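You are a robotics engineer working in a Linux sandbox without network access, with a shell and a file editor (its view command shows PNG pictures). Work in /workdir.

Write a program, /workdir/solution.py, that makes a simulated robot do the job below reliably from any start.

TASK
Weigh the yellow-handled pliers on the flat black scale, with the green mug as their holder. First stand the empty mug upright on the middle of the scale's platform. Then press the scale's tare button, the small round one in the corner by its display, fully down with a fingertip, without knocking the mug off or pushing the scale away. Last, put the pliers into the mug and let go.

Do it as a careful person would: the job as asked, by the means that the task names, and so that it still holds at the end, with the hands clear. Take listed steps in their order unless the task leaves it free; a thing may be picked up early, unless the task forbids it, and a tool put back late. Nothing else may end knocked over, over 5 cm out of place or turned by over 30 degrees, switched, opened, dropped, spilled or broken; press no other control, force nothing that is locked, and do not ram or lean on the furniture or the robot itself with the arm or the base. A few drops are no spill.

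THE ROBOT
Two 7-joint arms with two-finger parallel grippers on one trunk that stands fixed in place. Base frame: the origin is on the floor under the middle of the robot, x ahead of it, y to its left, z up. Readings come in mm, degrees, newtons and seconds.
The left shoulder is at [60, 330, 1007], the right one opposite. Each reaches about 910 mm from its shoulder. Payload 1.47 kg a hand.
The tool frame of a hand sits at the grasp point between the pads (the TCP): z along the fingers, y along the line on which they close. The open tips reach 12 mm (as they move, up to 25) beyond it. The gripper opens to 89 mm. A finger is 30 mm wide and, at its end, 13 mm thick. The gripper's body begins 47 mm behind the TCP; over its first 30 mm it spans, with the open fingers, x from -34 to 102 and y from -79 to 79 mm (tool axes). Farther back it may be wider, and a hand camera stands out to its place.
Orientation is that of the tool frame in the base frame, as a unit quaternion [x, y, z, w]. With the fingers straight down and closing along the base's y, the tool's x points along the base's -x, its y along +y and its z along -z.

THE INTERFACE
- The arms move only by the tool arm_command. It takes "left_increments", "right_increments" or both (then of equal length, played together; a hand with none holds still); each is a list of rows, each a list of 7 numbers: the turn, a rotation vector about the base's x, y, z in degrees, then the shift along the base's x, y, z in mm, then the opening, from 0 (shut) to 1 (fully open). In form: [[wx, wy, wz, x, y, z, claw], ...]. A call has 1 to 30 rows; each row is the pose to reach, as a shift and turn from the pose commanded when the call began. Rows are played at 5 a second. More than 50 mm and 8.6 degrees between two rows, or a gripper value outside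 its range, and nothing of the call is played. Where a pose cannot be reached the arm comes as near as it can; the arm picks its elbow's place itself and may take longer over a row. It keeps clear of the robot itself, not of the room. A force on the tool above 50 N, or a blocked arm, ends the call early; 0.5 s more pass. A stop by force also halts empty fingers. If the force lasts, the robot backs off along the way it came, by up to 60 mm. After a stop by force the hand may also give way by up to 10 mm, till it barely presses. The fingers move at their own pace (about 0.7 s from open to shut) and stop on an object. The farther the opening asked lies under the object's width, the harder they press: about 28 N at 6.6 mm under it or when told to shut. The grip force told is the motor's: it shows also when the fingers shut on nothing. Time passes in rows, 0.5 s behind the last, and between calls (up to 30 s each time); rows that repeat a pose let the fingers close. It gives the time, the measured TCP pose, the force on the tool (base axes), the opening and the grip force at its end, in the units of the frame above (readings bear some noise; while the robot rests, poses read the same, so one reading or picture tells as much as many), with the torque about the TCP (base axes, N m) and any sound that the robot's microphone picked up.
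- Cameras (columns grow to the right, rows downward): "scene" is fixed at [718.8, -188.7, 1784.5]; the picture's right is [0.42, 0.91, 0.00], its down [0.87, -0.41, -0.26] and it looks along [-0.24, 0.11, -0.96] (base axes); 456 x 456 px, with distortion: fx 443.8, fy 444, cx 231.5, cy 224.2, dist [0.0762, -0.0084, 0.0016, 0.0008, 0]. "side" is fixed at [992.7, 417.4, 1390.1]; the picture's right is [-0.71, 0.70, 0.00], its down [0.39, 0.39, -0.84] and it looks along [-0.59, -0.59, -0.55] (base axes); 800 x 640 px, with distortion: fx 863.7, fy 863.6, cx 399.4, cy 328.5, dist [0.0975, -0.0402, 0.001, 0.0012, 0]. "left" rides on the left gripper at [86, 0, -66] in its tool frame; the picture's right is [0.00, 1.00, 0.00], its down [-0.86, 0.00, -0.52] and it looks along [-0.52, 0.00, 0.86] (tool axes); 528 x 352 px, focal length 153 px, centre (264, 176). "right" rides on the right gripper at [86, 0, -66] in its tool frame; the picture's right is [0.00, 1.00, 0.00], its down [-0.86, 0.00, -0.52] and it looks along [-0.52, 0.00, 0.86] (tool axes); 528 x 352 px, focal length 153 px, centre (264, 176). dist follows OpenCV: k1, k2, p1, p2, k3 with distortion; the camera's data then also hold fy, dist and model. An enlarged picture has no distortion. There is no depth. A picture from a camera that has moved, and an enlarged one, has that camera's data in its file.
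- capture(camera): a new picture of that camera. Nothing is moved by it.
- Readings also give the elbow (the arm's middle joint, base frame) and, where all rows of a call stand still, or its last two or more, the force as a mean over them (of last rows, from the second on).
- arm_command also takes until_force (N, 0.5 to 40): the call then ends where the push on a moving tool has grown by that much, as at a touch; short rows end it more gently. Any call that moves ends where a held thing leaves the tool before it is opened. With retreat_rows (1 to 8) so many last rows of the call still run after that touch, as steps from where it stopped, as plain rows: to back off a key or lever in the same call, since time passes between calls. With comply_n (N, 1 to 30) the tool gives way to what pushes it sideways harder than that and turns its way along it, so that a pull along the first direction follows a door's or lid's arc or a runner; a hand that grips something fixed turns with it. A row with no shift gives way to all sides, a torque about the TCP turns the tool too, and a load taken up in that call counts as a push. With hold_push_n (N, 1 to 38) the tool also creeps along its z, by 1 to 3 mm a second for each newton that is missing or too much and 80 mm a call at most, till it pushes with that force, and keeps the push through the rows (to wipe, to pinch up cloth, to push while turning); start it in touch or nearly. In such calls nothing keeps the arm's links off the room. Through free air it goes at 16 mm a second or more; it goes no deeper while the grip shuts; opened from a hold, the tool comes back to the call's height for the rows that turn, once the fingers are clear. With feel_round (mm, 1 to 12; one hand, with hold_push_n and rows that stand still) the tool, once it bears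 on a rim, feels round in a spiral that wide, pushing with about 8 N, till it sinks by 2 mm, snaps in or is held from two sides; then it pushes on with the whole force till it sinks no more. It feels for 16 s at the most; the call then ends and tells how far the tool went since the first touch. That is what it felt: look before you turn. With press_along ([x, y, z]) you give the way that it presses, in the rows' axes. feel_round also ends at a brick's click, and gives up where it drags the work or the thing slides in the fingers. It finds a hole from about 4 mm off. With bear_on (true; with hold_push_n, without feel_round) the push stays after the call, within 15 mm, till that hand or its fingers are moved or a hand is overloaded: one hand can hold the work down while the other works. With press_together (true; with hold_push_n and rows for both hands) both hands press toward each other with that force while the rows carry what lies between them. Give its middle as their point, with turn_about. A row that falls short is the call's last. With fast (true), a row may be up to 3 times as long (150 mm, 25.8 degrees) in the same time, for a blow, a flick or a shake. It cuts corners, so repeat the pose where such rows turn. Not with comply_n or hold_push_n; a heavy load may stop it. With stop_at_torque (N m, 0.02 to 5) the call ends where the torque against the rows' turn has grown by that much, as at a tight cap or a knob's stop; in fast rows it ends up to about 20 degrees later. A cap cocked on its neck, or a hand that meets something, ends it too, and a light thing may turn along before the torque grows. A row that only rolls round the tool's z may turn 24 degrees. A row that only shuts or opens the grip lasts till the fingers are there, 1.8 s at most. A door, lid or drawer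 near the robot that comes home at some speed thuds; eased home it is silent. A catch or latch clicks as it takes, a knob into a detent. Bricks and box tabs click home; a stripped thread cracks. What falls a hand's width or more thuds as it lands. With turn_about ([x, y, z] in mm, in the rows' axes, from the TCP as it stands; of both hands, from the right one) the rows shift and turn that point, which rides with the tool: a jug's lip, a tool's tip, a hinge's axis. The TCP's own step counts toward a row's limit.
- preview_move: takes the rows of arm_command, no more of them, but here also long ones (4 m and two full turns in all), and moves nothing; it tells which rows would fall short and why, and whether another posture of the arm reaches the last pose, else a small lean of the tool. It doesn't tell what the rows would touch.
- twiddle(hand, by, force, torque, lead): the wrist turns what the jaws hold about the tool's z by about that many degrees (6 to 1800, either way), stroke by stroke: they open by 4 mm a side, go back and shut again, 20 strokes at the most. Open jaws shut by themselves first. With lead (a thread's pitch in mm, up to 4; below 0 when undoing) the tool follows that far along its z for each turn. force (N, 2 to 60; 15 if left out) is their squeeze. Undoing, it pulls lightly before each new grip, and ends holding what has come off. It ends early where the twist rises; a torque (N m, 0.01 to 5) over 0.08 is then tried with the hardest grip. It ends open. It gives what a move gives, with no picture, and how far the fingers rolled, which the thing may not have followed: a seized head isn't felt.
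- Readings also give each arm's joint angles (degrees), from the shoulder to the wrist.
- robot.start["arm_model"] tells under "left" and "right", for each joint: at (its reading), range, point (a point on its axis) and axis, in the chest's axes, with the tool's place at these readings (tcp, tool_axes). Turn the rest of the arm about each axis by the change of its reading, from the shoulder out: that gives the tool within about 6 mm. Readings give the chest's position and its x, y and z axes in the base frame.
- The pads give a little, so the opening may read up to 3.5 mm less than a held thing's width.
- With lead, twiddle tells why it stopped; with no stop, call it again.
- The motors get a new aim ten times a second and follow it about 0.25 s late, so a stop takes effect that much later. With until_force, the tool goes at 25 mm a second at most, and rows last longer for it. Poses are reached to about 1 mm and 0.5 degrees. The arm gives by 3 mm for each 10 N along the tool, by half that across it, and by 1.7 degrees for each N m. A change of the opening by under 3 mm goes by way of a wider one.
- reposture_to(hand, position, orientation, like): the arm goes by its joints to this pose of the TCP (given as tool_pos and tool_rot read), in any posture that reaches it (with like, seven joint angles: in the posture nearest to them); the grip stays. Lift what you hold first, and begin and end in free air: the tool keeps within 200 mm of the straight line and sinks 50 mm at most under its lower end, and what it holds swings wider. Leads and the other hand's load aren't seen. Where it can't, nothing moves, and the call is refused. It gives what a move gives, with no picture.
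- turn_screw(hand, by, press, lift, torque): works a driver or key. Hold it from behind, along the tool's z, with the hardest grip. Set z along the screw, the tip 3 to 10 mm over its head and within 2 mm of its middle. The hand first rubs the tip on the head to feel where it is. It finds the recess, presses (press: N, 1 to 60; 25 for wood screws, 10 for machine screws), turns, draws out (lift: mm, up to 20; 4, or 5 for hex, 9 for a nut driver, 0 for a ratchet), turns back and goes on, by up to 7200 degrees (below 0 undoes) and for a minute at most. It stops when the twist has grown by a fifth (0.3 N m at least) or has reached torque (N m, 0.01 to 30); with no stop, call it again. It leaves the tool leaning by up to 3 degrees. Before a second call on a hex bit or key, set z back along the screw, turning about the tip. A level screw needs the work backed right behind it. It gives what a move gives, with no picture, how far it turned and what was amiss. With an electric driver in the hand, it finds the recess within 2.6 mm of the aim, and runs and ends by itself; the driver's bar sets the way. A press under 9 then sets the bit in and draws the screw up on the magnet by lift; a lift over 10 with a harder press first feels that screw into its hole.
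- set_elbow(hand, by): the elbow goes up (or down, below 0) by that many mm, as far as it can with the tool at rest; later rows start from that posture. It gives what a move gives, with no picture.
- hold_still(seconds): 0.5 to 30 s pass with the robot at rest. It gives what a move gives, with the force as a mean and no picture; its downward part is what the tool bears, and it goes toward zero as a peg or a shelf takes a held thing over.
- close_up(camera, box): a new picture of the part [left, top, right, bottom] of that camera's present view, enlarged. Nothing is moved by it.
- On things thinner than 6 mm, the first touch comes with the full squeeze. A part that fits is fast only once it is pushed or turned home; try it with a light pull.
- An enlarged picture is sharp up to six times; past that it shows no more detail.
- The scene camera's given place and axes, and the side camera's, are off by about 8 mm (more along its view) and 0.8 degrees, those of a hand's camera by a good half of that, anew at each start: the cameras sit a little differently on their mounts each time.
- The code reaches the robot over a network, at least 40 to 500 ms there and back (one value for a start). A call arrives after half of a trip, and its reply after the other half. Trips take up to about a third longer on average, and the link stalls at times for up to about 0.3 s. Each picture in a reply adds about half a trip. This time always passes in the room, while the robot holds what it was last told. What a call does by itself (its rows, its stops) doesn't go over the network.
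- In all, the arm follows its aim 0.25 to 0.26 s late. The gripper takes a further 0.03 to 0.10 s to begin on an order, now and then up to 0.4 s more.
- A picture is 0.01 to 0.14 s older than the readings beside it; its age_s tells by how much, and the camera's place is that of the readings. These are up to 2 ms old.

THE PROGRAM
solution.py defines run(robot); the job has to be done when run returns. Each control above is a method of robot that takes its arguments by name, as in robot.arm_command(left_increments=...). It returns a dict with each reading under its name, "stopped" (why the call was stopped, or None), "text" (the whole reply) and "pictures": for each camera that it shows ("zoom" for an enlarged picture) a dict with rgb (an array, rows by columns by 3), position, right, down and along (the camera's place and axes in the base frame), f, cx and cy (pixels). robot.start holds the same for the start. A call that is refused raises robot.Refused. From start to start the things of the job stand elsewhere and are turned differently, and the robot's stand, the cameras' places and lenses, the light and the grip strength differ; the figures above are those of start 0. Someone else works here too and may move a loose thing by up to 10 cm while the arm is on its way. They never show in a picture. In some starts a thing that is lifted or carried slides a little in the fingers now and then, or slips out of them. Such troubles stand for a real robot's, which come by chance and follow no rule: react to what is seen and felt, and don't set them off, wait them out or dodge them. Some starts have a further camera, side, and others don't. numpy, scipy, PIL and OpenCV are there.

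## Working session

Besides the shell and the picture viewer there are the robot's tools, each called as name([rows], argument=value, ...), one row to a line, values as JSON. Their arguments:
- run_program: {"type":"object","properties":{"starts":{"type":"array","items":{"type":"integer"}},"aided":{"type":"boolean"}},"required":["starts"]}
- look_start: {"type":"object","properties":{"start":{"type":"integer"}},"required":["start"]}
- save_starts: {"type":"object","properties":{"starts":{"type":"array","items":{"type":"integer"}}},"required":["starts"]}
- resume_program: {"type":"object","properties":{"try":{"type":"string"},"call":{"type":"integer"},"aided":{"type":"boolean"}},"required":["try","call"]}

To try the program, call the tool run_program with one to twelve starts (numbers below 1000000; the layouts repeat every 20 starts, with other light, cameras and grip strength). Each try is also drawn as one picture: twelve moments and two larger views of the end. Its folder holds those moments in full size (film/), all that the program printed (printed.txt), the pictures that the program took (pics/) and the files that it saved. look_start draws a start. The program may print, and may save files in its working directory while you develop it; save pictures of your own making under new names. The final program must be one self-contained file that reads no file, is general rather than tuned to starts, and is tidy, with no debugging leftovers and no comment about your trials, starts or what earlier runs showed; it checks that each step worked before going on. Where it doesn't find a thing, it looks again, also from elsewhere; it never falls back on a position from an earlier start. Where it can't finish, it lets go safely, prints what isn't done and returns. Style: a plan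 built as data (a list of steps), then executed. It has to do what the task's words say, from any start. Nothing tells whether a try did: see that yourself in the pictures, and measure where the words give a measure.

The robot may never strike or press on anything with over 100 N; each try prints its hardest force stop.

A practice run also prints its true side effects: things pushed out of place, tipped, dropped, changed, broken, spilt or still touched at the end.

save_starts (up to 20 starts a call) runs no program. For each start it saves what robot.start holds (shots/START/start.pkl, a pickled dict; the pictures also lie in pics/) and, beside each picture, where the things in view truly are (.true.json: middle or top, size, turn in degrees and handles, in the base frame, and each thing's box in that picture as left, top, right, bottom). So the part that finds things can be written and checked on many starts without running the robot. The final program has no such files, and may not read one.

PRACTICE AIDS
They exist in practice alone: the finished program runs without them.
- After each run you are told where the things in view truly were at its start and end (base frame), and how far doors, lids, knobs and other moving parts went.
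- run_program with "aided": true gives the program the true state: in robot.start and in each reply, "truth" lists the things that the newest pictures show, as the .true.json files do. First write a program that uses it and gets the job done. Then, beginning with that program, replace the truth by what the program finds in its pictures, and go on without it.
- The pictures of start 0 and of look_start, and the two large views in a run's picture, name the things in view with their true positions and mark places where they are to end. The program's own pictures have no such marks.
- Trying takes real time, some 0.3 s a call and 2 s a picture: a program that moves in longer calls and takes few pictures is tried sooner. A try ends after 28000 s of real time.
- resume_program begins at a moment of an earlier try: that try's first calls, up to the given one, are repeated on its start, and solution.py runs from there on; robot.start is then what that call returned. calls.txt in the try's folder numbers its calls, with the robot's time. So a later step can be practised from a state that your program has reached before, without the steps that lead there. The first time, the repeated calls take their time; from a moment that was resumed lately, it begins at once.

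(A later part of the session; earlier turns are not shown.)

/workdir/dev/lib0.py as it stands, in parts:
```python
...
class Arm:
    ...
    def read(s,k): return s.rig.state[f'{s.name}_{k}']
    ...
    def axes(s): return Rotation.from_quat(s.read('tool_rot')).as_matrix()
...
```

```bash
cd /workdir; mkdir -p src; cat > src/a_head.py <<'E'
"""Weigh the pliers: mug onto the scale, press tare, pliers into the mug.

Lengths are in mm, angles in degrees and forces in N, in the robot's base frame.
"""
import itertools
from dataclasses import dataclass
from functools import cached_property

import cv2
import numpy as np
from scipy.optimize import least_squares
from scipy.spatial.transform import Rotation


class Trouble(Exception):
    """An attempt at a step went wrong; the step may be tried again."""


# ---------------------------------------------------------------- geometry

UP = np.array([0.0, 0.0, 1.0])


def sin(angle):
    return np.sin(np.radians(angle))


def cos(angle):
    return np.cos(np.radians(angle))


def heading(angle):
    """The level unit vector (or vectors) at this bearing."""
    return np.stack([cos(angle), sin(angle), np.zeros(np.shape(angle))], -1)


def bearing(vector):
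    return np.degrees(np.arctan2(vector[1], vector[0]))


def wrap(angle, about=0.0):
    """The same direction, within half a turn of `about`."""
    return (angle - about + 180) % 360 - 180 + about


def level_distance(a, b):
    return np.hypot(a[0] - b[0], a[1] - b[1])


def unit(vectors):
    return vectors / (np.linalg.norm(vectors, axis=-1, keepdims=True) + 1e-9)


def turn(rotation_vector):
    return Rotation.from_rotvec(rotation_vector, degrees=True).as_matrix()

E
cat > src/b_view.py <<'E'

# ---------------------------------------------------------------- pictures

LIGHT, GREEN, ORANGE = range(3)


class View:
    """A picture and its camera, corrected by the mount's error (shift and turn in its own axes)."""

    def __init__(self, camera, picture, error):
        self.camera = camera
        self.rgb = picture["rgb"]
        self.given_eye = np.array(picture["position"], float)
        self.given_axes = Rotation.from_matrix(
            np.column_stack([picture[axis] for axis in ("right", "down", "along")])).as_matrix()
        self.focal = np.array([picture["f"], picture.get("fy", picture["f"])])
        self.middle = np.array([picture["cx"], picture["cy"]]) - 0.5
        self.distortion = picture.get("dist", np.zeros(5))
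        self.size = np.array(self.rgb.shape[1::-1])
        self.correct(error)

    def correct(self, error):
        self.eye = self.given_eye + self.given_axes @ error[:3]
        self.axes = self.given_axes @ turn(error[3:])

    @cached_property
    def channels(self):
        """LIGHT, GREEN and ORANGE as logarithms: their steps don't depend on exposure or colour cast."""
        r, g, b = cv2.split(np.log(cv2.GaussianBlur(self.rgb.astype(np.float32), (0, 0), 0.6) + 15))
        return cv2.merge([(r + g + b) / 3, g - 0.75 * r - 0.25 * b, r - b])

    def project(self, points):
        local = (points - self.eye) @ self.axes
        x, y = (np.clip(local[..., i] / np.maximum(local[..., 2], 1e-3), -9, 9) for i in (0, 1))
        k1, k2, p1, p2, k3 = self.distortion
        r2 = np.minimum(x * x + y * y, 1)
        gain = 1 + r2 * (k1 + r2 * (k2 + r2 * k3))
        bent = [x * gain + 2 * p1 * x * y + p2 * (r2 + 2 * x * x),
                y * gain + 2 * p2 * x * y + p1 * (r2 + 2 * y * y)]
        return np.stack(bent, -1) * self.focal + self.middle

    def contains(self, pixels):
        return ((pixels >= 0) & (pixels <= self.size - 1)).all(-1)

    def sample(self, points):
        """The channels at a two-dimensional array of points, and which of them are in the picture."""
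        pixels = self.project(points).astype(np.float32)
        values = cv2.remap(self.channels, pixels, None, cv2.INTER_LINEAR, borderMode=cv2.BORDER_REPLICATE)
        return values, self.contains(pixels)


def level_grid(centre, reach, step):
    """Points on the level plane through `centre`; columns run along x, rows along y."""
    x, y = np.meshgrid(*[np.arange(-reach, reach + step / 2, step)] * 2)
    return centre + np.stack([x, y, np.zeros_like(x)], -1)


def texture_features(view, centre, reach):
    """SIFT features of the view rectified to a level plane: rays (camera axes), angles, descriptors."""
    step = reach / 250
    grid = level_grid(centre, reach, step)
    values, inside = view.sample(grid)
    light = values[..., LIGHT]
    detail = np.clip(128 + 600 * (light - cv2.GaussianBlur(light, (0, 0), 9)), 0, 255).astype(np.uint8)
    mask = cv2.erode(inside.astype(np.uint8), np.ones((13, 13)))
    keys, descriptors = cv2.SIFT_create(2500, contrastThreshold=0.02).detectAndCompute(detail, mask)
    points = grid[0, 0] + step * np.array([(*key.pt, 0) for key in keys]).reshape(-1, 3)
    return (points - view.eye) @ view.axes, np.array([key.angle for key in keys]), descriptors


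def match_texture(views, centre, reach):
    """For each pair of views, the rays that show the same spots: (view, rays, view, rays)."""
    features = [(view, *texture_features(view, centre, reach)) for view in views]
    features = [entry for entry in features if len(entry[1]) > 10]
    pairs = []
    for (a, rays_a, angle_a, code_a), (b, rays_b, angle_b, code_b) in itertools.combinations(features, 2):
        same = [(best.queryIdx, best.trainIdx) for best, second in cv2.BFMatcher().knnMatch(code_a, code_b, 2)
                if best.distance < 0.8 * second.distance
                and abs(wrap(angle_a[best.queryIdx] - angle_b[best.trainIdx])) < 20]
        if len(same) >= 10:
            i, j = np.array(same[::1 + len(same) // 120]).T
            pairs.append((a, rays_a[i], b, rays_b[j]))
    return pairs


def mismatch(pairs, height):
    """How far apart matched rays meet the level plane at this height."""
    def spots(view, rays):
        ways = rays @ view.axes.T
        return view.eye[:2] + ways[:, :2] * (height - view.eye[2]) / ways[:, 2:]

    return np.vstack([spots(a, rays_a) - spots(b, rays_b) for a, rays_a, b, rays_b in pairs])


def commonest_height(pairs, heights):
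    """The height at which most of the matched texture lies."""
    return max(heights, key=lambda height: np.exp(-(mismatch(pairs, height) ** 2).sum(1) / 20 ** 2).sum())


def adjust_cameras(pairs, height):
    """The mounts' errors and the bench's height that make the views agree, and the misfit that is left."""
    spread = {"left": [5] * 3 + [0.5] * 3, "right": [5] * 3 + [0.5] * 3, "scene": [8] * 3 + [0.8] * 3}
    views = {view for pair in pairs for view in pair[::2]}

    def errors(guess):
        return dict(zip(spread, guess[1:].reshape(-1, 6) * list(spread.values())))

    def residuals(guess):
        for view in views:
            view.correct(errors(guess)[view.camera])
        return np.r_[mismatch(pairs, guess[0]).ravel(), guess[1:]]

    guess = np.r_[height, np.zeros(6 * len(spread))]
    for tolerance in (8, 2.5, 0.7):
        guess = least_squares(residuals, guess, loss="cauchy", f_scale=tolerance, max_nfev=25).x
    return errors(guess), guess[0], np.median(np.abs(residuals(guess)))

E
cat > dev/common.py <<'E'
import sys,pickle,glob,os,time,json
exec(''.join(open(f).read() for f in sorted(glob.glob('/workdir/src/[a-c]_*.py'))))
np.set_printoptions(precision=1,suppress=True,linewidth=200)
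Z=np.zeros(6)
def load(run):
    L=pickle.load(open(f'/workdir/runs/{run}/log.pkl','rb')); f=f'/workdir/runs/{run}/cal.pkl'
    f=f'/workdir/dev/cal_{run}.pkl'
    if 'errors' in L[-1]: err,h=L[-1]['errors'],L[-1]['bench']
    elif os.path.exists(f): err,h=pickle.load(open(f,'rb'))
    else:
        T=L[0]['truth']; mid=(np.array(T['mug']['centre'])+T['pliers']['centre']+T['kitchen scale pan']['top'])/3; mid[2]=800
        t=time.time(); V=[View(l['cam'],l['pic'],Z) for l in L if l['tag']=='cal' and l['cam']!='side' and l['pic']['f']!=L[0]['pic']['f'] and l['pic']['f']>153]
        pairs=match_texture(V,mid,350); err,h,mis=adjust_cameras(pairs,800); print(run,len(V),len(pairs),'h %.2f'%h,'mis %.2f'%mis,time.time()-t)
        pickle.dump((err,h),open(f,'wb'))
    for l in L:
        if l['cam']!='side': l['view']=View(l['cam'],l['pic'],err[l['cam']])
    return L
def plane(view,o,u,v,hu,hv,res,grid=10):
    U,V=np.meshgrid(np.arange(-hu,hu,res),-np.arange(-hv,hv,res))
    P=np.array(o)+U[...,None]*u+V[...,None]*v
    im=cv2.remap(view.rgb,view.project(P).astype('f4'),None,cv2.INTER_CUBIC)[:,:,::-1].copy()
    if grid:
        k=int(round(grid/res)); im[int(round(hv/res))%k::k,::5]=(255,0,255); im[::5,int(round(hu/res))%k::k]=(255,0,255)
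        im[int(round(hv/res)),::2]=(0,0,255); im[::2,int(round(hu/res))]=(0,0,255)
    return im
E
cat > dev/geo.py <<'E'
exec(open('/workdir/dev/common.py').read())
for r in ['004_start14','004_start13','004_start6','004_start12']: load(r)
L=load('003_start0')
X,Y=np.eye(3)[:2]
c=np.array([778.3,28.2,895]); h=heading(-127)
a=plane(L[19]['view'],[580,50,818],Y,-X,120,100,.25)
b=plane(L[18]['view'],c,h,heading(-37),85,50,.25)
L2=load('004_start14'); print(L2[23]['truth']['mug'])
d=plane(L[32]['view'],[580,68,865],heading(-116),UP,85,50,.25)
cv2.imwrite('dev/t.png',np.hstack([a,np.vstack([b,d])]))
E
python3 dev/geo.py
```

```text
004_start14 9 36 h 798.94 mis 0.40 6.397267818450928
004_start13 9 36 h 798.40 mis 0.45 5.8822712898254395
004_start6 9 36 h 798.95 mis 0.28 5.486353874206543
004_start12 9 36 h 799.12 mis 0.31 5.190577745437622
003_start0 9 36 h 799.67 mis 0.37 5.617815256118774
{'name': 'mug', 'centre': [571.0, 70.0, 865.0], 'size': [116.0, 78.0, 95.0], 'yaw': -168.0, 'tilt': 0, 'foot_top_z': [818.0, 913.0], 'handles': [[518.0, 59.0, 873.0]]}
```

View /workdir/dev/t.png

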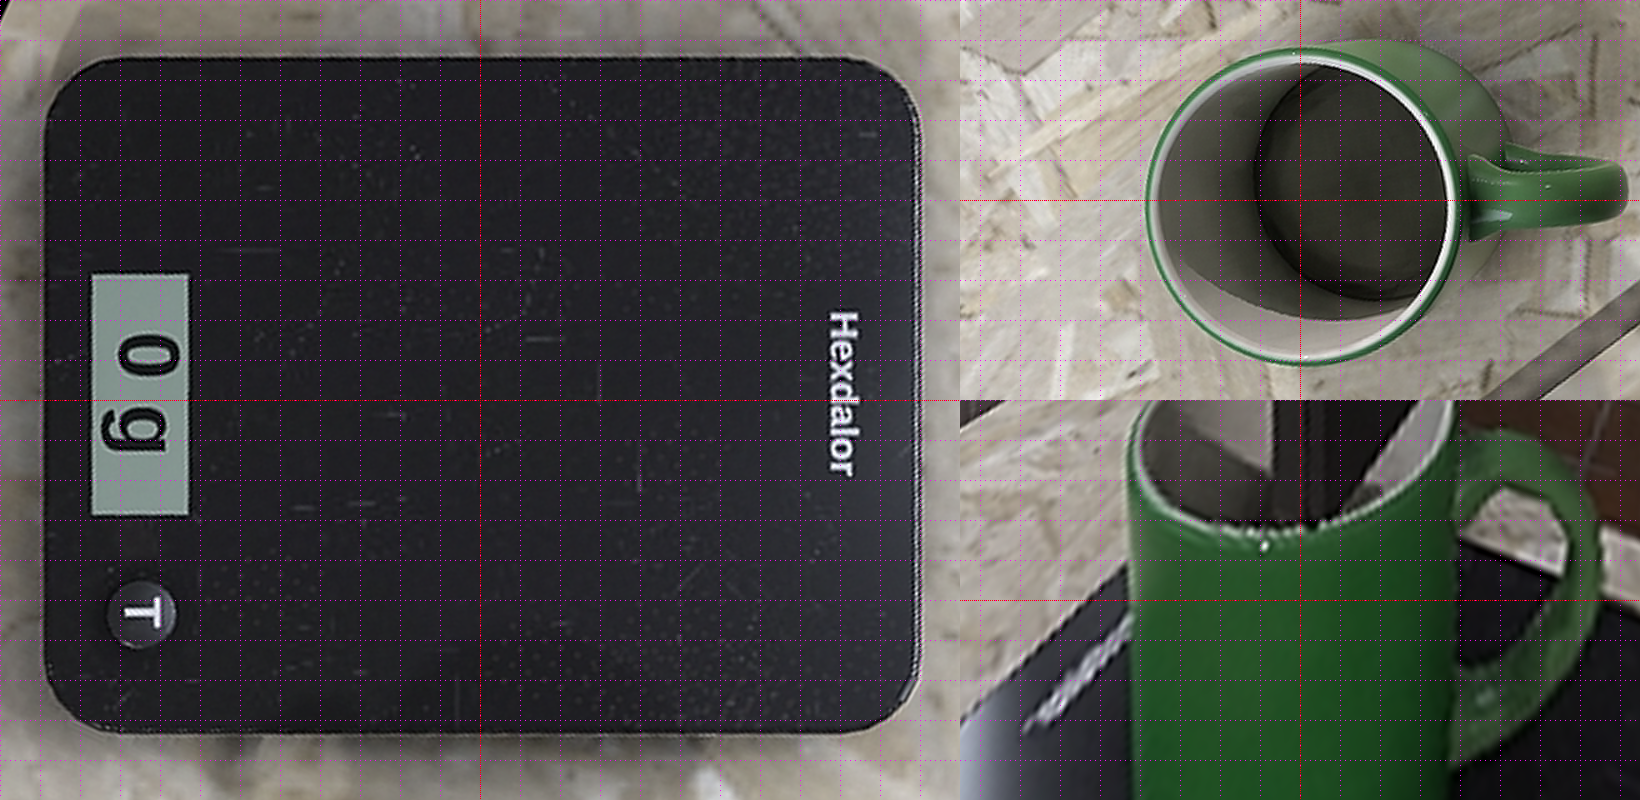

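```bash
cd /workdir; cat > dev/conv.py <<'E'
exec(open('/workdir/dev/common.py').read())
np.set_printoptions(precision=2)
L=pickle.load(open('runs/003_start0/log.pkl','rb'))
for i,j in[(2,4),(5,6),(7,8),(1,10),(11,12),(13,14),(16,17),(16,18),(16,19),(16,20),(22,23),(30,31),(32,33),(41,42)]:
    a=View('x',L[i]['pic'],Z); b=View('x',L[j]['pic'],Z)
    h,w=b.rgb.shape[:2]; U,V=np.meshgrid(np.arange(w),np.arange(h))
    rays=np.stack([(U-b.middle[0])/b.focal[0],(V-b.middle[1])/b.focal[1],np.ones((h,w))],-1)
    P=b.eye+500*rays@b.axes.T
    val,ok=a.sample(P); k=b.focal[0]/a.focal[0]
    A=val[...,0].copy(); B=cv2.GaussianBlur(b.channels[...,0],(0,0),.7*k)
    W=np.eye(2,3,dtype='f4'); cc,W=cv2.findTransformECC(A,B,W,cv2.MOTION_AFFINE,(3,100,1e-6),cv2.erode(ok.astype('u1'),np.ones((9,9))),1)
    c=np.array([w/2,h/2,1]); print(L[i]['cam'],'zoom %.2f'%k,'shift(zoom px)',W@c-c[:2],'base px',(W@c-c[:2])/k,'scale',(W[:,:2].diagonal()-1)*1000,'dpos',b.eye-a.eye,b.focal,b.middle+.5)
E
python3 dev/conv.py
```

```text
left zoom 1.94 shift(zoom px) [-0.04  0.04] base px [-0.02  0.02] scale [-0.56 -3.64] dpos [0.  0.2 0.1] [296.8 296.8] [388.5 114.7]
left zoom 1.61 shift(zoom px) [-0.2  -0.08] base px [-0.13 -0.05] scale [ 0.7  -0.03] dpos [-0.1  0.1  0.1] [245.3 245.3] [424.3 282.9]
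left zoom 1.66 shift(zoom px) [-0.18 -0.06] base px [-0.11 -0.03] scale [-0.09  0.44] dpos [-0.1 -0.1 -0.1] [253.4 253.4] [159.4 244.1]
right zoom 2.02 shift(zoom px) [ 0.06 -0.15] base px [ 0.03 -0.07] scale [-0.14 -1.85] dpos [-0.1  0.1  0. ] [308.7 308.7] [220.5 111.3]
right zoom 1.59 shift(zoom px) [ 0.33 -0.11] base px [ 0.21 -0.07] scale [2.33 1.72] dpos [ 0.   0.  -0.2] [243.1 243.1] [154.9 280.3]
right zoom 1.61 shift(zoom px) [ 0.14 -0.04] base px [ 0.09 -0.02] scale [-0.55  0.21] dpos [0.  0.3 0. ] [245.3 245.3] [358.  188.1]
scene zoom 1.82 shift(zoom px) [-0.02 -0.13] base px [-0.01 -0.07] scale [ 0.25 -0.3 ] dpos [0. 0. 0.] [806.3 806.3] [181.7 110.3]
scene zoom 4.08 shift(zoom px) [-0.3  -0.47] base px [-0.07 -0.11] scale [-0.89 -0.57] dpos [0. 0. 0.] [1812.3 1812.3] [-227.8 -180.3]
scene zoom 3.20 shift(zoom px) [-0.07 -0.3 ] base px [-0.02 -0.09] scale [2.53 0.48] dpos [0. 0. 0.] [1419.8 1419.8] [-16.2 189. ]
scene zoom 4.51 shift(zoom px) [-0.35 -0.39] base px [-0.08 -0.09] scale [ 1.49 -0.3 ] dpos [0. 0. 0.] [2001. 2001.] [ 686.2 -141.8]
right zoom 1.65 shift(zoom px) [-0.02 -0.01] base px [-0.01 -0.01] scale [ 0.08 -0.13] dpos [0.  0.  0.1] [252.2 252.2] [265.7 170.2]
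right zoom 1.69 shift(zoom px) [0.01 0.38] base px [0.   0.23] scale [-1.63 -1.85] dpos [0.2 0.1 0.3] [258.3 258.3] [265.7 169.2]
right zoom 2.96 shift(zoom px) [-0.55  0.96] base px [-0.19  0.33] scale [-0.72  0.55] dpos [ 0.  -0.4 -1.1] [451.4 451.4] [267.  248.5]
right zoom 2.32 shift(zoom px) [-0.02 -0.3 ] base px [-0.01 -0.13] scale [-0.26 -0.79] dpos [ 0.  -0.3  0. ] [353.4 353.4] [287.2 132. ]
```

```bash
cd /workdir; cat > dev/geo.py <<'E'
exec(open('/workdir/dev/common.py').read())
ims=[]
for run,idx in(('003_start0',20),('004_start12',16),('004_start6',16)):
    L=load(run); l=L[idx]; t=l['truth']['pliers']; a=t['yaw']; print(l['tag'],l['view'].eye,t)
    piv=np.array(t['centre'])-51.2*heading(a)-9.1*heading(a+90); piv[2]=810
    ims.append(plane(l['view'],piv+50*heading(a),heading(a),heading(a+90),90,35,.125))
cv2.imwrite('dev/t.png',np.vstack(ims[:2]))
E
python3 dev/geo.py
```

```text
pliers [ 719.8 -188.6 1787. ] {'name': 'pliers', 'centre': [553.0, -356.0, 808.0], 'size': [163.0, 40.0, 17.0], 'yaw': 172.0, 'tilt': 0, 'foot_top_z': [800.0, 817.0]}
pliers [ 684.4  -49.9 1792.9] {'name': 'pliers', 'centre': [581.0, -253.0, 808.0], 'size': [163.0, 40.0, 17.0], 'yaw': 10.0, 'tilt': 0, 'foot_top_z': [800.0, 817.0]}
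pliers [ 897.7   16.2 1784.6] {'name': 'pliers', 'centre': [530.0, -240.0, 808.0], 'size': [163.0, 40.0, 17.0], 'yaw': -37.0, 'tilt': 0, 'foot_top_z': [800.0, 817.0]}
```

View /workdir/dev/t.png

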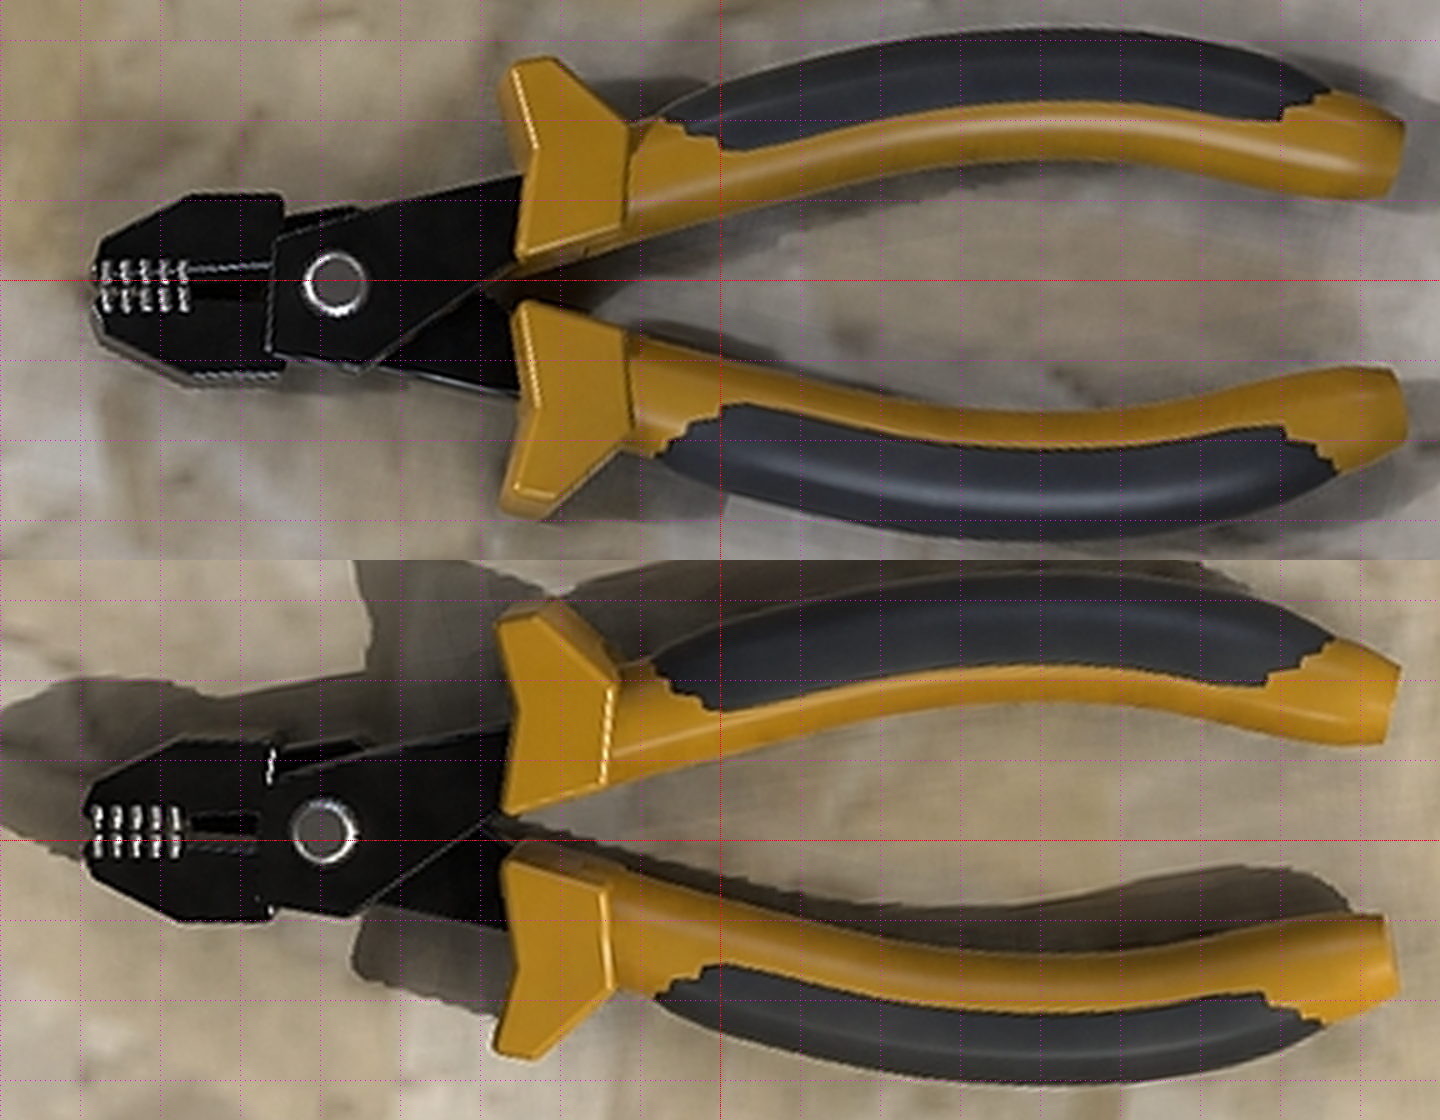

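```bash
cd /workdir; cat > src/c_shapes.py <<'E'

# ---------------------------------------------------------------- the things' shapes
#
# A shape gives its edges as an eye (in the thing's own frame) sees them: rows of point, direction and
# channel. Looking from the eye along an edge's direction, the channel is higher on the left.

def polyline(corners, channel, spacing=3.0):
    rows = []
    for a, b in zip(np.array(corners[:-1], float), np.array(corners[1:], float)):
        count = max(1, round(np.linalg.norm(b - a) / spacing))
        rows += [[*(a + (b - a) * (i + 0.5) / count), *unit(b - a), channel] for i in range(count)]
    return np.array(rows)


def ring(radius, height, channel, count=60):
    """A level circle, anticlockwise from above."""
    angles = np.arange(count) * 360 / count
    return np.column_stack([radius * heading(angles) + height * UP, heading(angles + 90), [channel] * count])


def backwards(edges):
    return edges * [1, 1, 1, -1, -1, -1, 1]


def prism_outline(top, bottom, eye):
    """Where the two anticlockwise rims of a prism form its outline, with the prism on the left."""
    parts = []
    for rim, end_seen, way in ((top, eye[2] > top[0, 2], 1), (bottom, eye[2] < bottom[0, 2], -1)):
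        wall_seen = (np.cross(rim[:, 3:6], UP) * (eye - rim[:, :3])).sum(1) > 0
        part = rim[wall_seen != end_seen]
        parts.append(part if (way > 0) == end_seen else backwards(part))
    return np.vstack(parts)


class Mug:
    """Origin in the middle of the rim, z along the axis, x toward the handle."""

    name = "mug"
    RADIUS, HEIGHT, DEPTH = 39.6, 95.0, 87.0
    rest = HEIGHT
    HANDLE = polyline([(41, 0, -14), (50, 0, -12), (61, 0, -14), (69, 0, -24), (71, 0, -38), (69, 0, -52),
                       (61, 0, -66), (50, 0, -76), (41, 0, -80)], GREEN, 5)
    GLAZE = backwards(ring(37.7, 0, GREEN))
    RIMS = ring(RADIUS, -1, GREEN), ring(RADIUS - 1.5, 1 - HEIGHT, GREEN)

    def body_edges(self, eye):
        parts = [prism_outline(*self.RIMS, eye)] + [self.GLAZE] * int(eye[2] > 5)
        if np.hypot(*eye[:2]) > self.RADIUS:
            spread = np.degrees(np.arccos(self.RADIUS / np.hypot(*eye[:2])))
            slope = np.hypot(*eye[:2]) / np.linalg.norm(eye + self.HEIGHT / 2 * UP)
            for side in (1, -1):
                spot = self.RADIUS * heading(bearing(eye) + side * spread)
                parts.append(polyline([spot - 88 * UP, spot - 4 * UP][::side], GREEN, 4 / slope))
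        return np.vstack(parts)

    def covers(self, points, eye):
        """Which points lie in line with the mug's body."""
        ways = unit(points - eye)
        samples = points[:, None] + np.arange(-150, 150, 3)[:, None] * ways[:, None]
        return ((np.hypot(samples[..., 0], samples[..., 1]) < self.RADIUS + 2)
                & (np.abs(samples[..., 2] + self.HEIGHT / 2) < self.HEIGHT / 2 + 2)).any(1)

    def edges(self, eye, gape=0.0):
        handle = np.vstack([self.HANDLE, backwards(self.HANDLE)])
        across = unit(np.cross(handle[:, 3:6], eye - handle[:, :3]))
        handle[:, :3] += across * (5 + 2.3 * across[:, 1:2] ** 2)
        return np.vstack([self.body_edges(eye), handle[~self.covers(handle[:, :3], eye)]])


class Scale:
    """Origin in the middle of the top, y from the display toward the platform."""

    name = "scale"
    rest = 18.0
    HALF_SIZE, CORNER = np.array([85.0, 110.0]), 19.0
    PLATFORM = np.array([0.0, 18.0, 0.0])
    BUTTON = np.array([55.0, -86.0, 3.0])
    DISPLAY, DISPLAY_HALF_SIZE = np.array([0.0, -86.0, 0.5]), np.array([30.0, 12.0, 0.0])

    def __init__(self):
        corners = [(1, 1), (-1, 1), (-1, -1), (1, -1), (1, 1)]
        outline = [np.r_[(self.HALF_SIZE - self.CORNER) * corner, 0] + self.CORNER * heading(90 * i + angle)
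                   for i, corner in enumerate(corners) for angle in range(0, 91, 30)][:17]
        self.rims = [polyline([point - depth * UP for point in outline], LIGHT, 6) for depth in (1, 16)]
        self.display = polyline([self.DISPLAY + self.DISPLAY_HALF_SIZE * (*corner, 0) for corner in corners], LIGHT)

    def edges(self, eye, gape=0.0):
        return np.vstack([backwards(prism_outline(*self.rims, eye)), self.display])


class Pliers:
    """Origin in the pivot, x toward the ends of the handles; `gape` is the angle by which they stand open."""

    name = "pliers"
    rest = 8.5
    NOSE, GUARDS, WIDEST, END = -30.0, 26.0, 90.0, 133.0
    HALF = np.vstack([
        polyline([(23, 2.5, 4), (36, 5, 2), (48, 8, 0), (60, 11.2, 0), (75, 14.5, 0), (88, 15.6, 0), (100, 15, 0),
                  (110, 13.3, 0), (126, 10.5, 0), (133, 10.5, 0), (133.5, 20.5, 0), (125, 23.5, 1),
                  (118, 19.5, 7), (110, 20, 7.5), (100, 21.5, 7.5), (90, 22, 7.5), (80, 21.5, 7.5), (70, 20, 7.5),
                  (60, 17.5, 7.5), (49, 16, 7), (41, 20, 2), (37, 18.5, 4), (27, 28, 4), (22, 27, 4),
                  (24, 16, 4), (23, 2.5, 4)], ORANGE, 4),
        polyline([(42, 20.5, 0), (50, 24.5, 0), (60, 28, 0), (70, 30.3, 0), (80, 31.7, 0), (90, 32, 0),
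                  (100, 31.3, 0), (110, 29.3, 0), (118, 26.7, 0), (124, 24, 0)], LIGHT, 4),
        polyline([(5, 10, 0), (22, 13.5, 0)], LIGHT, 4),
        polyline([(-6.5, -11.3, 0), (-18, -11.3, 0), (-30, -3.5, 0), (-30, 0, 0)], LIGHT, 4)])

    def edges(self, eye, gape=0.0):
        swing = turn(gape / 2 * UP).T
        half = np.column_stack([self.HALF[:, :3] @ swing, self.HALF[:, 3:6] @ swing, self.HALF[:, 6]])
        both = np.vstack([half, backwards(half * [1, -1, 1, 1, -1, 1, 1])])
        return both if eye[2] > 0 else both * [1, -1, -1, 1, -1, -1, 1]


MUG, SCALE, PLIERS = Mug(), Scale(), Pliers()


# ---------------------------------------------------------------- fitting shapes to pictures

CLEAR_STEP = np.array([0.35, 0.14, 0.3])
RESTING, FREE = np.array([1, 1, 0, 0, 0, 1, 1]), np.ones(7)


@dataclass
class Thing:
    """A shape at a pose; `support` is the share of its edges that the last pictures bore out."""

    shape: object
    origin: np.ndarray
    axes: np.ndarray
    gape: float = 0.0
    support: float = 0.0

    def point(self, local):
        return self.origin + np.asarray(local) @ self.axes.T

    def local(self, point):
        return (point - self.origin) @ self.axes

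    @property
    def yaw(self):
        return bearing(self.axes[:, 0])

    @property
    def tilt(self):
        return np.degrees(np.arccos(np.clip(self.axes[2, 2], -1, 1)))

    def moved(self, step):
        """After a shift, a turn about the origin and a change of gape."""
        return Thing(self.shape, self.origin + step[:3], turn(step[3:6]) @ self.axes,
                     float(np.clip(self.gape + step[6], 0, 30)))

    def edges(self, view):
        """Points, the directions across the line of sight in which the channel falls, and the channels."""
        edges = self.shape.edges(self.local(view.eye), self.gape)
        points = self.point(edges[:, :3])
        return points, unit(np.cross(edges[:, 3:6] @ self.axes.T, view.eye - points)), edges[:, 6].astype(int)


def seek_edges(thing, view, reach):
    """For the thing's edges within the view: how each answers to a step of the pose, and where it shows."""
    points, across, channel = thing.edges(view)
    pixel = np.linalg.norm(thing.origin - view.eye) / view.focal[0]
    width = max(2, round(1.1 * pixel / 0.3))
    offsets = np.arange(-round(reach / 0.3) - width, round(reach / 0.3) + width + 1) * 0.3
    values, inside = view.sample(points[:, None] + offsets[:, None] * across[:, None])
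    rows = np.arange(len(points))
    profile = values[rows, :, channel] / CLEAR_STEP[channel, None]
    fall, offsets = profile[:, :-2 * width] - profile[:, 2 * width:], offsets[width:-width]
    fall[:, 1:-1] *= (fall[:, 1:-1] >= fall[:, :-2]) & (fall[:, 1:-1] >= fall[:, 2:])
    best = 1 + (np.minimum(fall, 2 + 0.1 * fall) * np.exp(-0.5 * (offsets / reach) ** 2))[:, 1:-1].argmax(1)
    swing = np.radians(np.cross(points - thing.origin, across))
    halves = np.where(rows < len(rows) / 2, 0.5, -0.5) * (thing.shape is PLIERS)
    response = np.column_stack([across, swing, halves * (swing @ thing.axes[:, 2]) * np.sign(thing.local(view.eye)[2])])
    seen = inside.all(1)
    return response[seen], offsets[best][seen], np.clip(2 * fall[rows, best] - 1, 0, 1)[seen], len(points)


def refine(thing, views, freedom=RESTING, reaches=(8, 6, 4, 3, 2.5, 2.5)):
    """Move the thing, within its freedom, until its edges lie on those in the pictures."""
    for reach in reaches:
        response, offset, strength, counts = zip(*[seek_edges(thing, view, reach) for view in views])
        response, offset, strength = np.vstack(response) * freedom, np.concatenate(offset), np.concatenate(strength)
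        step = np.zeros(7)
        for tolerance in (reach, reach / 2, reach / 3, reach / 4):
            weighted = response.T * strength / (1 + ((offset - response @ step) / tolerance) ** 2) ** 2
            step = np.linalg.solve(weighted @ response + 0.05 * np.eye(7), weighted @ offset)
        thing = thing.moved(step)
    thing.support = float(strength @ (np.abs(offset - response @ step) < 1.3)) / sum(counts)
    return thing


def edge_field(view, grid):
    """On the grid: for each channel the direction in which it falls, of length near 1 at a clear edge."""
    values, inside = view.sample(grid)
    values = cv2.GaussianBlur(values, (0, 0), 0.9)
    fall = np.stack([-0.4 * cv2.Sobel(values, -1, 1, 0), -0.4 * cv2.Sobel(values, -1, 0, 1)], -1) / CLEAR_STEP[:, None]
    fall /= np.sqrt((fall ** 2).sum(-1, keepdims=True) + 0.5)
    return (fall * inside[..., None, None]).astype(np.float32)


def search(guesses, view, reach, step=3.0):
    """Slide each guess (all with one origin) over its level plane; the best place for each, best first."""
    centre = guesses[0].origin
    margin = 50
    grid = level_grid(centre, step * (round(reach / step) + margin), step)
    field = np.moveaxis(edge_field(view, grid), (2, 3), (0, 1))
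    size = len(grid) - 2 * margin
    placed = []
    for guess in guesses:
        points, across, channel = guess.edges(view)
        spots = view.eye + (points - view.eye) * (centre[2] - view.eye[2]) / (points[:, 2:] - view.eye[2])
        cells = np.rint((spots - centre)[:, :2] / step).astype(int) + margin
        score = np.zeros((size, size), np.float32)
        for (column, row), (x, y), c in zip(np.clip(cells, 0, 2 * margin), unit(across[:, :2]).tolist(), channel):
            part = field[c, :, row:row + size, column:column + size]
            score += x * part[0] + y * part[1]
        row, column = np.unravel_index(score.argmax(), score.shape)
        placed.append(Thing(guess.shape, grid[row + margin, column + margin], guess.axes, guess.gape,
                            score.max() / len(points)))
    return sorted(placed, key=lambda thing: -thing.support)


def turn_handle(mug, views):
    """The mug turned about its axis to where its handle shows."""
    def greenness(angle):
        turned, total = mug.moved(np.r_[0, 0, 0, angle * mug.axes[:, 2], 0]), 0
        for view in views:
            free = ~MUG.covers(MUG.HANDLE[:, :3], turned.local(view.eye))
            values, inside = view.sample(turned.point(MUG.HANDLE[None, :, :3]))
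            green = values[0, :, GREEN] - np.median(view.channels[::8, ::8, GREEN])
            total += (np.clip(green, 0, 0.35) - 0.1) @ (free & inside[0])
        return total

    return mug.moved(np.r_[0, 0, 0, max(range(0, 360, 4), key=greenness) * mug.axes[:, 2], 0])


def find_resting(shape, views, centre, reach):
    """The best fit of a shape that rests on a level surface, at centre's height and within reach of it."""
    yaws = {MUG: range(0, 360, 60), SCALE: range(0, 360, 4), PLIERS: range(0, 360, 5)}[shape]
    gapes = (0, 10, 22) if shape is PLIERS else (0,)
    guesses = [Thing(shape, centre + shape.rest * UP, turn(yaw * UP), gape) for yaw in yaws for gape in gapes]
    fits = []
    for view in views:
        for guess in search(guesses, view, reach)[:3]:
            guess = refine(guess, views)
            fits.append(refine(turn_handle(guess, views), views, reaches=(4, 3, 2.5)) if shape is MUG else guess)
    return max(fits, key=lambda thing: thing.support)

E
cat >> dev/common.py <<'E'
def true_thing(T,name):
    if name=='mug':
        t=T['mug']; c=np.array(t['centre']); a=t['yaw']; c=c-18.7*heading(a); c[2]=t['foot_top_z'][1]; return Thing(MUG,c,turn(a*UP))
    if name=='scale':
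        t=T['kitchen scale pan']; R=turn(t['yaw']*UP); return Thing(SCALE,np.array(t['top'])-R@Scale.PLATFORM,R)
    t=T['pliers']; a=t['yaw']; c=np.array(t['centre'])-51.2*heading(a)-9.1*heading(a+90); c[2]=t['foot_top_z'][0]+8.5; return Thing(PLIERS,c,turn(a*UP))
def draw(view,*things,k=1):
    im=cv2.resize(view.rgb[:,:,::-1],None,fx=k,fy=k,interpolation=cv2.INTER_CUBIC).copy()
    for th in things:
        P,_,ch=th.edges(view)
        for u,c in zip((view.project(P)+.5)*k-.5,ch): cv2.circle(im,(int(round(u[0])),int(round(u[1]))),1,[(0,0,255),(255,0,255),(255,255,0)][c],-1)
    return im
def tile(ims,ncol,H=None,out='/workdir/dev/t.png'):
    H=H or max(i.shape[0] for i in ims)
    ims=[cv2.resize(i,(int(i.shape[1]*H/i.shape[0]),H),interpolation=cv2.INTER_AREA) for i in ims]
    rows=[np.hstack(ims[k:k+ncol]) for k in range(0,len(ims),ncol)]; W=max(r.shape[1] for r in rows)
    cv2.imwrite(out,np.vstack([np.pad(r,((0,0),(0,W-r.shape[1]),(0,0))) for r in rows]))
def diff(f,t): return '%5.1f %5.1f %5.1f a%6.1f g%4.1f s%.2f'%(*(f.origin-t.origin),wrap(f.yaw-t.yaw),f.gape,f.support)
E
cat > dev/t1.py <<'E'
exec(open('/workdir/dev/common.py').read())
want={'mug':['mug','mug_pre','mug_at','mug_put','tared','mug_over','mug_held'],'scale':['scale','mug_over','btn','tared'],'pliers':['pliers','pl_pre','pl_near','pl_at','pl_moved']}
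ims=[]
for run in sys.argv[1:]:
    L=load(run)
    for name,tags in want.items():
        for i,l in enumerate(L):
            if l['tag'] in tags and l['cam']!='side':
                t=true_thing(l['truth'],name); t0=time.time()
                f=find_resting(t.shape,[l['view']],t.origin-t.shape.rest*UP+[30,-40,0],120)
                print(run[4:],i,name,l['cam'],l['tag'].ljust(8),diff(f,t),'%.1fs'%(time.time()-t0))
                if run==sys.argv[1]: ims.append(draw(l['view'],f))
tile(ims[:20],5,260)
E
python3 dev/t1.py 003_start0 004_start12
```

```text
start0 18 mug scene mug       -1.7   1.1   0.0 a   0.8 g 0.0 s0.74 0.3s
start0 22 mug right mug_pre   -1.1   1.3   0.0 a  -0.4 g 0.0 s0.60 0.2s
start0 23 mug right mug_pre   -0.8   1.5   0.0 a  -0.3 g 0.0 s0.85 0.2s
start0 24 mug scene mug_pre  -48.8 -35.6   0.0 a 131.6 g 0.0 s0.07 0.3s
start0 25 mug right mug_at    -0.4   1.5   0.0 a  10.6 g 0.0 s0.47 0.3s
start0 26 mug right mug_held  -0.9   1.0   0.0 a   4.4 g 0.0 s0.47 0.3s
start0 28 mug right mug_over  -0.2   1.5   0.0 a   2.2 g 0.0 s0.60 0.3s
start0 29 mug scene mug_over  -0.9   0.4   0.0 a   0.7 g 0.0 s0.40 0.3s
start0 30 mug right mug_put    0.0   1.0   0.0 a   0.4 g 0.0 s0.53 0.2s
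start0 31 mug right mug_put   -0.7   1.0   0.0 a   0.3 g 0.0 s0.69 0.2s
start0 39 mug scene tared     -2.1   0.7   0.0 a   0.8 g 0.0 s0.84 0.3s
start0 40 mug scene tared     -0.4  -1.5   0.0 a   0.0 g 0.0 s0.40 0.4s
start0 19 scale scene scale     -1.3   0.9   0.0 a  -0.0 g 0.0 s0.70 0.5s
start0 28 scale right mug_over  -1.6   0.4   0.0 a  -0.1 g 0.0 s0.45 0.6s
start0 29 scale scene mug_over  -2.2   0.8   0.0 a   0.5 g 0.0 s0.65 0.5s
start0 32 scale right btn       -1.2   1.4   0.0 a   0.8 g 0.0 s0.59 0.5s
start0 33 scale right btn       -5.0   1.4   0.0 a   0.0 g 0.0 s0.47 0.5s
start0 34 scale scene btn       -2.7  -1.6   0.0 a 179.9 g 0.0 s0.24 0.5s
start0 39 scale scene tared     -1.2   0.9   0.0 a  -0.0 g 0.0 s0.69 0.4s
start0 40 scale scene tared     -1.0  -0.1   0.0 a   0.0 g 0.0 s0.64 0.4s
start0 20 pliers scene pliers    -1.4   0.6   0.0 a   0.0 g 0.5 s0.96 1.1s
start0 41 pliers right pl_pre    -1.5   0.4   0.0 a   0.3 g 0.7 s0.75 1.0s
start0 42 pliers right pl_pre    -0.2   0.5   0.0 a   0.4 g 0.5 s0.81 1.2s
start0 43 pliers right pl_at     -1.8   1.3   0.0 a   0.3 g 0.6 s0.51 1.1s
start12 14 mug scene mug        0.2   2.5   0.0 a   0.6 g 0.0 s0.71 0.2s
start12 17 mug left mug_pre   -0.8   1.2   0.0 a  -1.9 g 0.0 s0.37 0.2s
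start12 18 mug scene mug        0.5   2.3   0.0 a   0.1 g 0.0 s0.71 0.2s
start12 19 mug left mug_pre    0.0   1.6   0.0 a  -0.7 g 0.0 s0.49 0.2s
start12 20 mug left mug_at     0.1   2.1   0.0 a   0.6 g 0.0 s0.38 0.2s
start12 21 mug scene mug        0.1   2.8   0.0 a  -0.2 g 0.0 s0.69 0.2s
start12 22 mug left mug_pre   -0.5   2.3   0.0 a  -0.9 g 0.0 s0.50 0.2s
start12 23 mug left mug_at    -0.2   2.2   0.0 a   0.5 g 0.0 s0.35 0.2s
start12 24 mug left mug_held   0.4   2.1   0.0 a  -8.7 g 0.0 s0.37 0.2s
start12 25 mug left mug_over  -1.6   2.0   0.0 a  -1.3 g 0.0 s0.18 0.2s
start12 26 mug right mug_over -87.0 -121.0   0.0 a -97.0 g 0.0 s0.00 0.2s
start12 27 mug left mug_put    0.3 -10.0   0.0 a -20.7 g 0.0 s0.06 0.2s
start12 31 mug left tared    -57.0 -49.0   0.0 a-157.0 g 0.0 s0.00 0.2s
start12 32 mug scene tared    -78.0 -49.0   0.0 a  63.0 g 0.0 s0.00 0.2s
start12 15 scale scene scale      0.4   0.8   0.0 a   0.3 g 0.0 s0.88 0.4s
start12 25 scale left mug_over 151.4 -121.5   0.0 a 162.5 g 0.0 s0.28 0.4s
start12 26 scale right mug_over  -0.6  -0.5   0.0 a   0.5 g 0.0 s0.36 0.4s
start12 28 scale left btn        0.2   0.4   0.0 a   0.5 g 0.0 s0.51 0.4s
start12 31 scale left tared      0.1   0.6   0.0 a   0.6 g 0.0 s0.52 0.4s
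start12 32 scale scene tared      0.5   0.8   0.0 a   0.2 g 0.0 s0.86 0.4s
start12 16 pliers scene pliers     0.1   1.1   0.0 a   0.0 g 0.5 s0.97 1.0s
start12 33 pliers right pl_pre    -0.5   1.7   0.0 a  -0.2 g 0.6 s0.82 1.0s
start12 34 pliers right pl_near    0.3   1.8   0.0 a  -0.2 g 0.5 s0.80 1.1s
start12 35 pliers right pl_at      1.5   1.7   0.0 a   0.0 g 0.6 s0.71 1.0s
```

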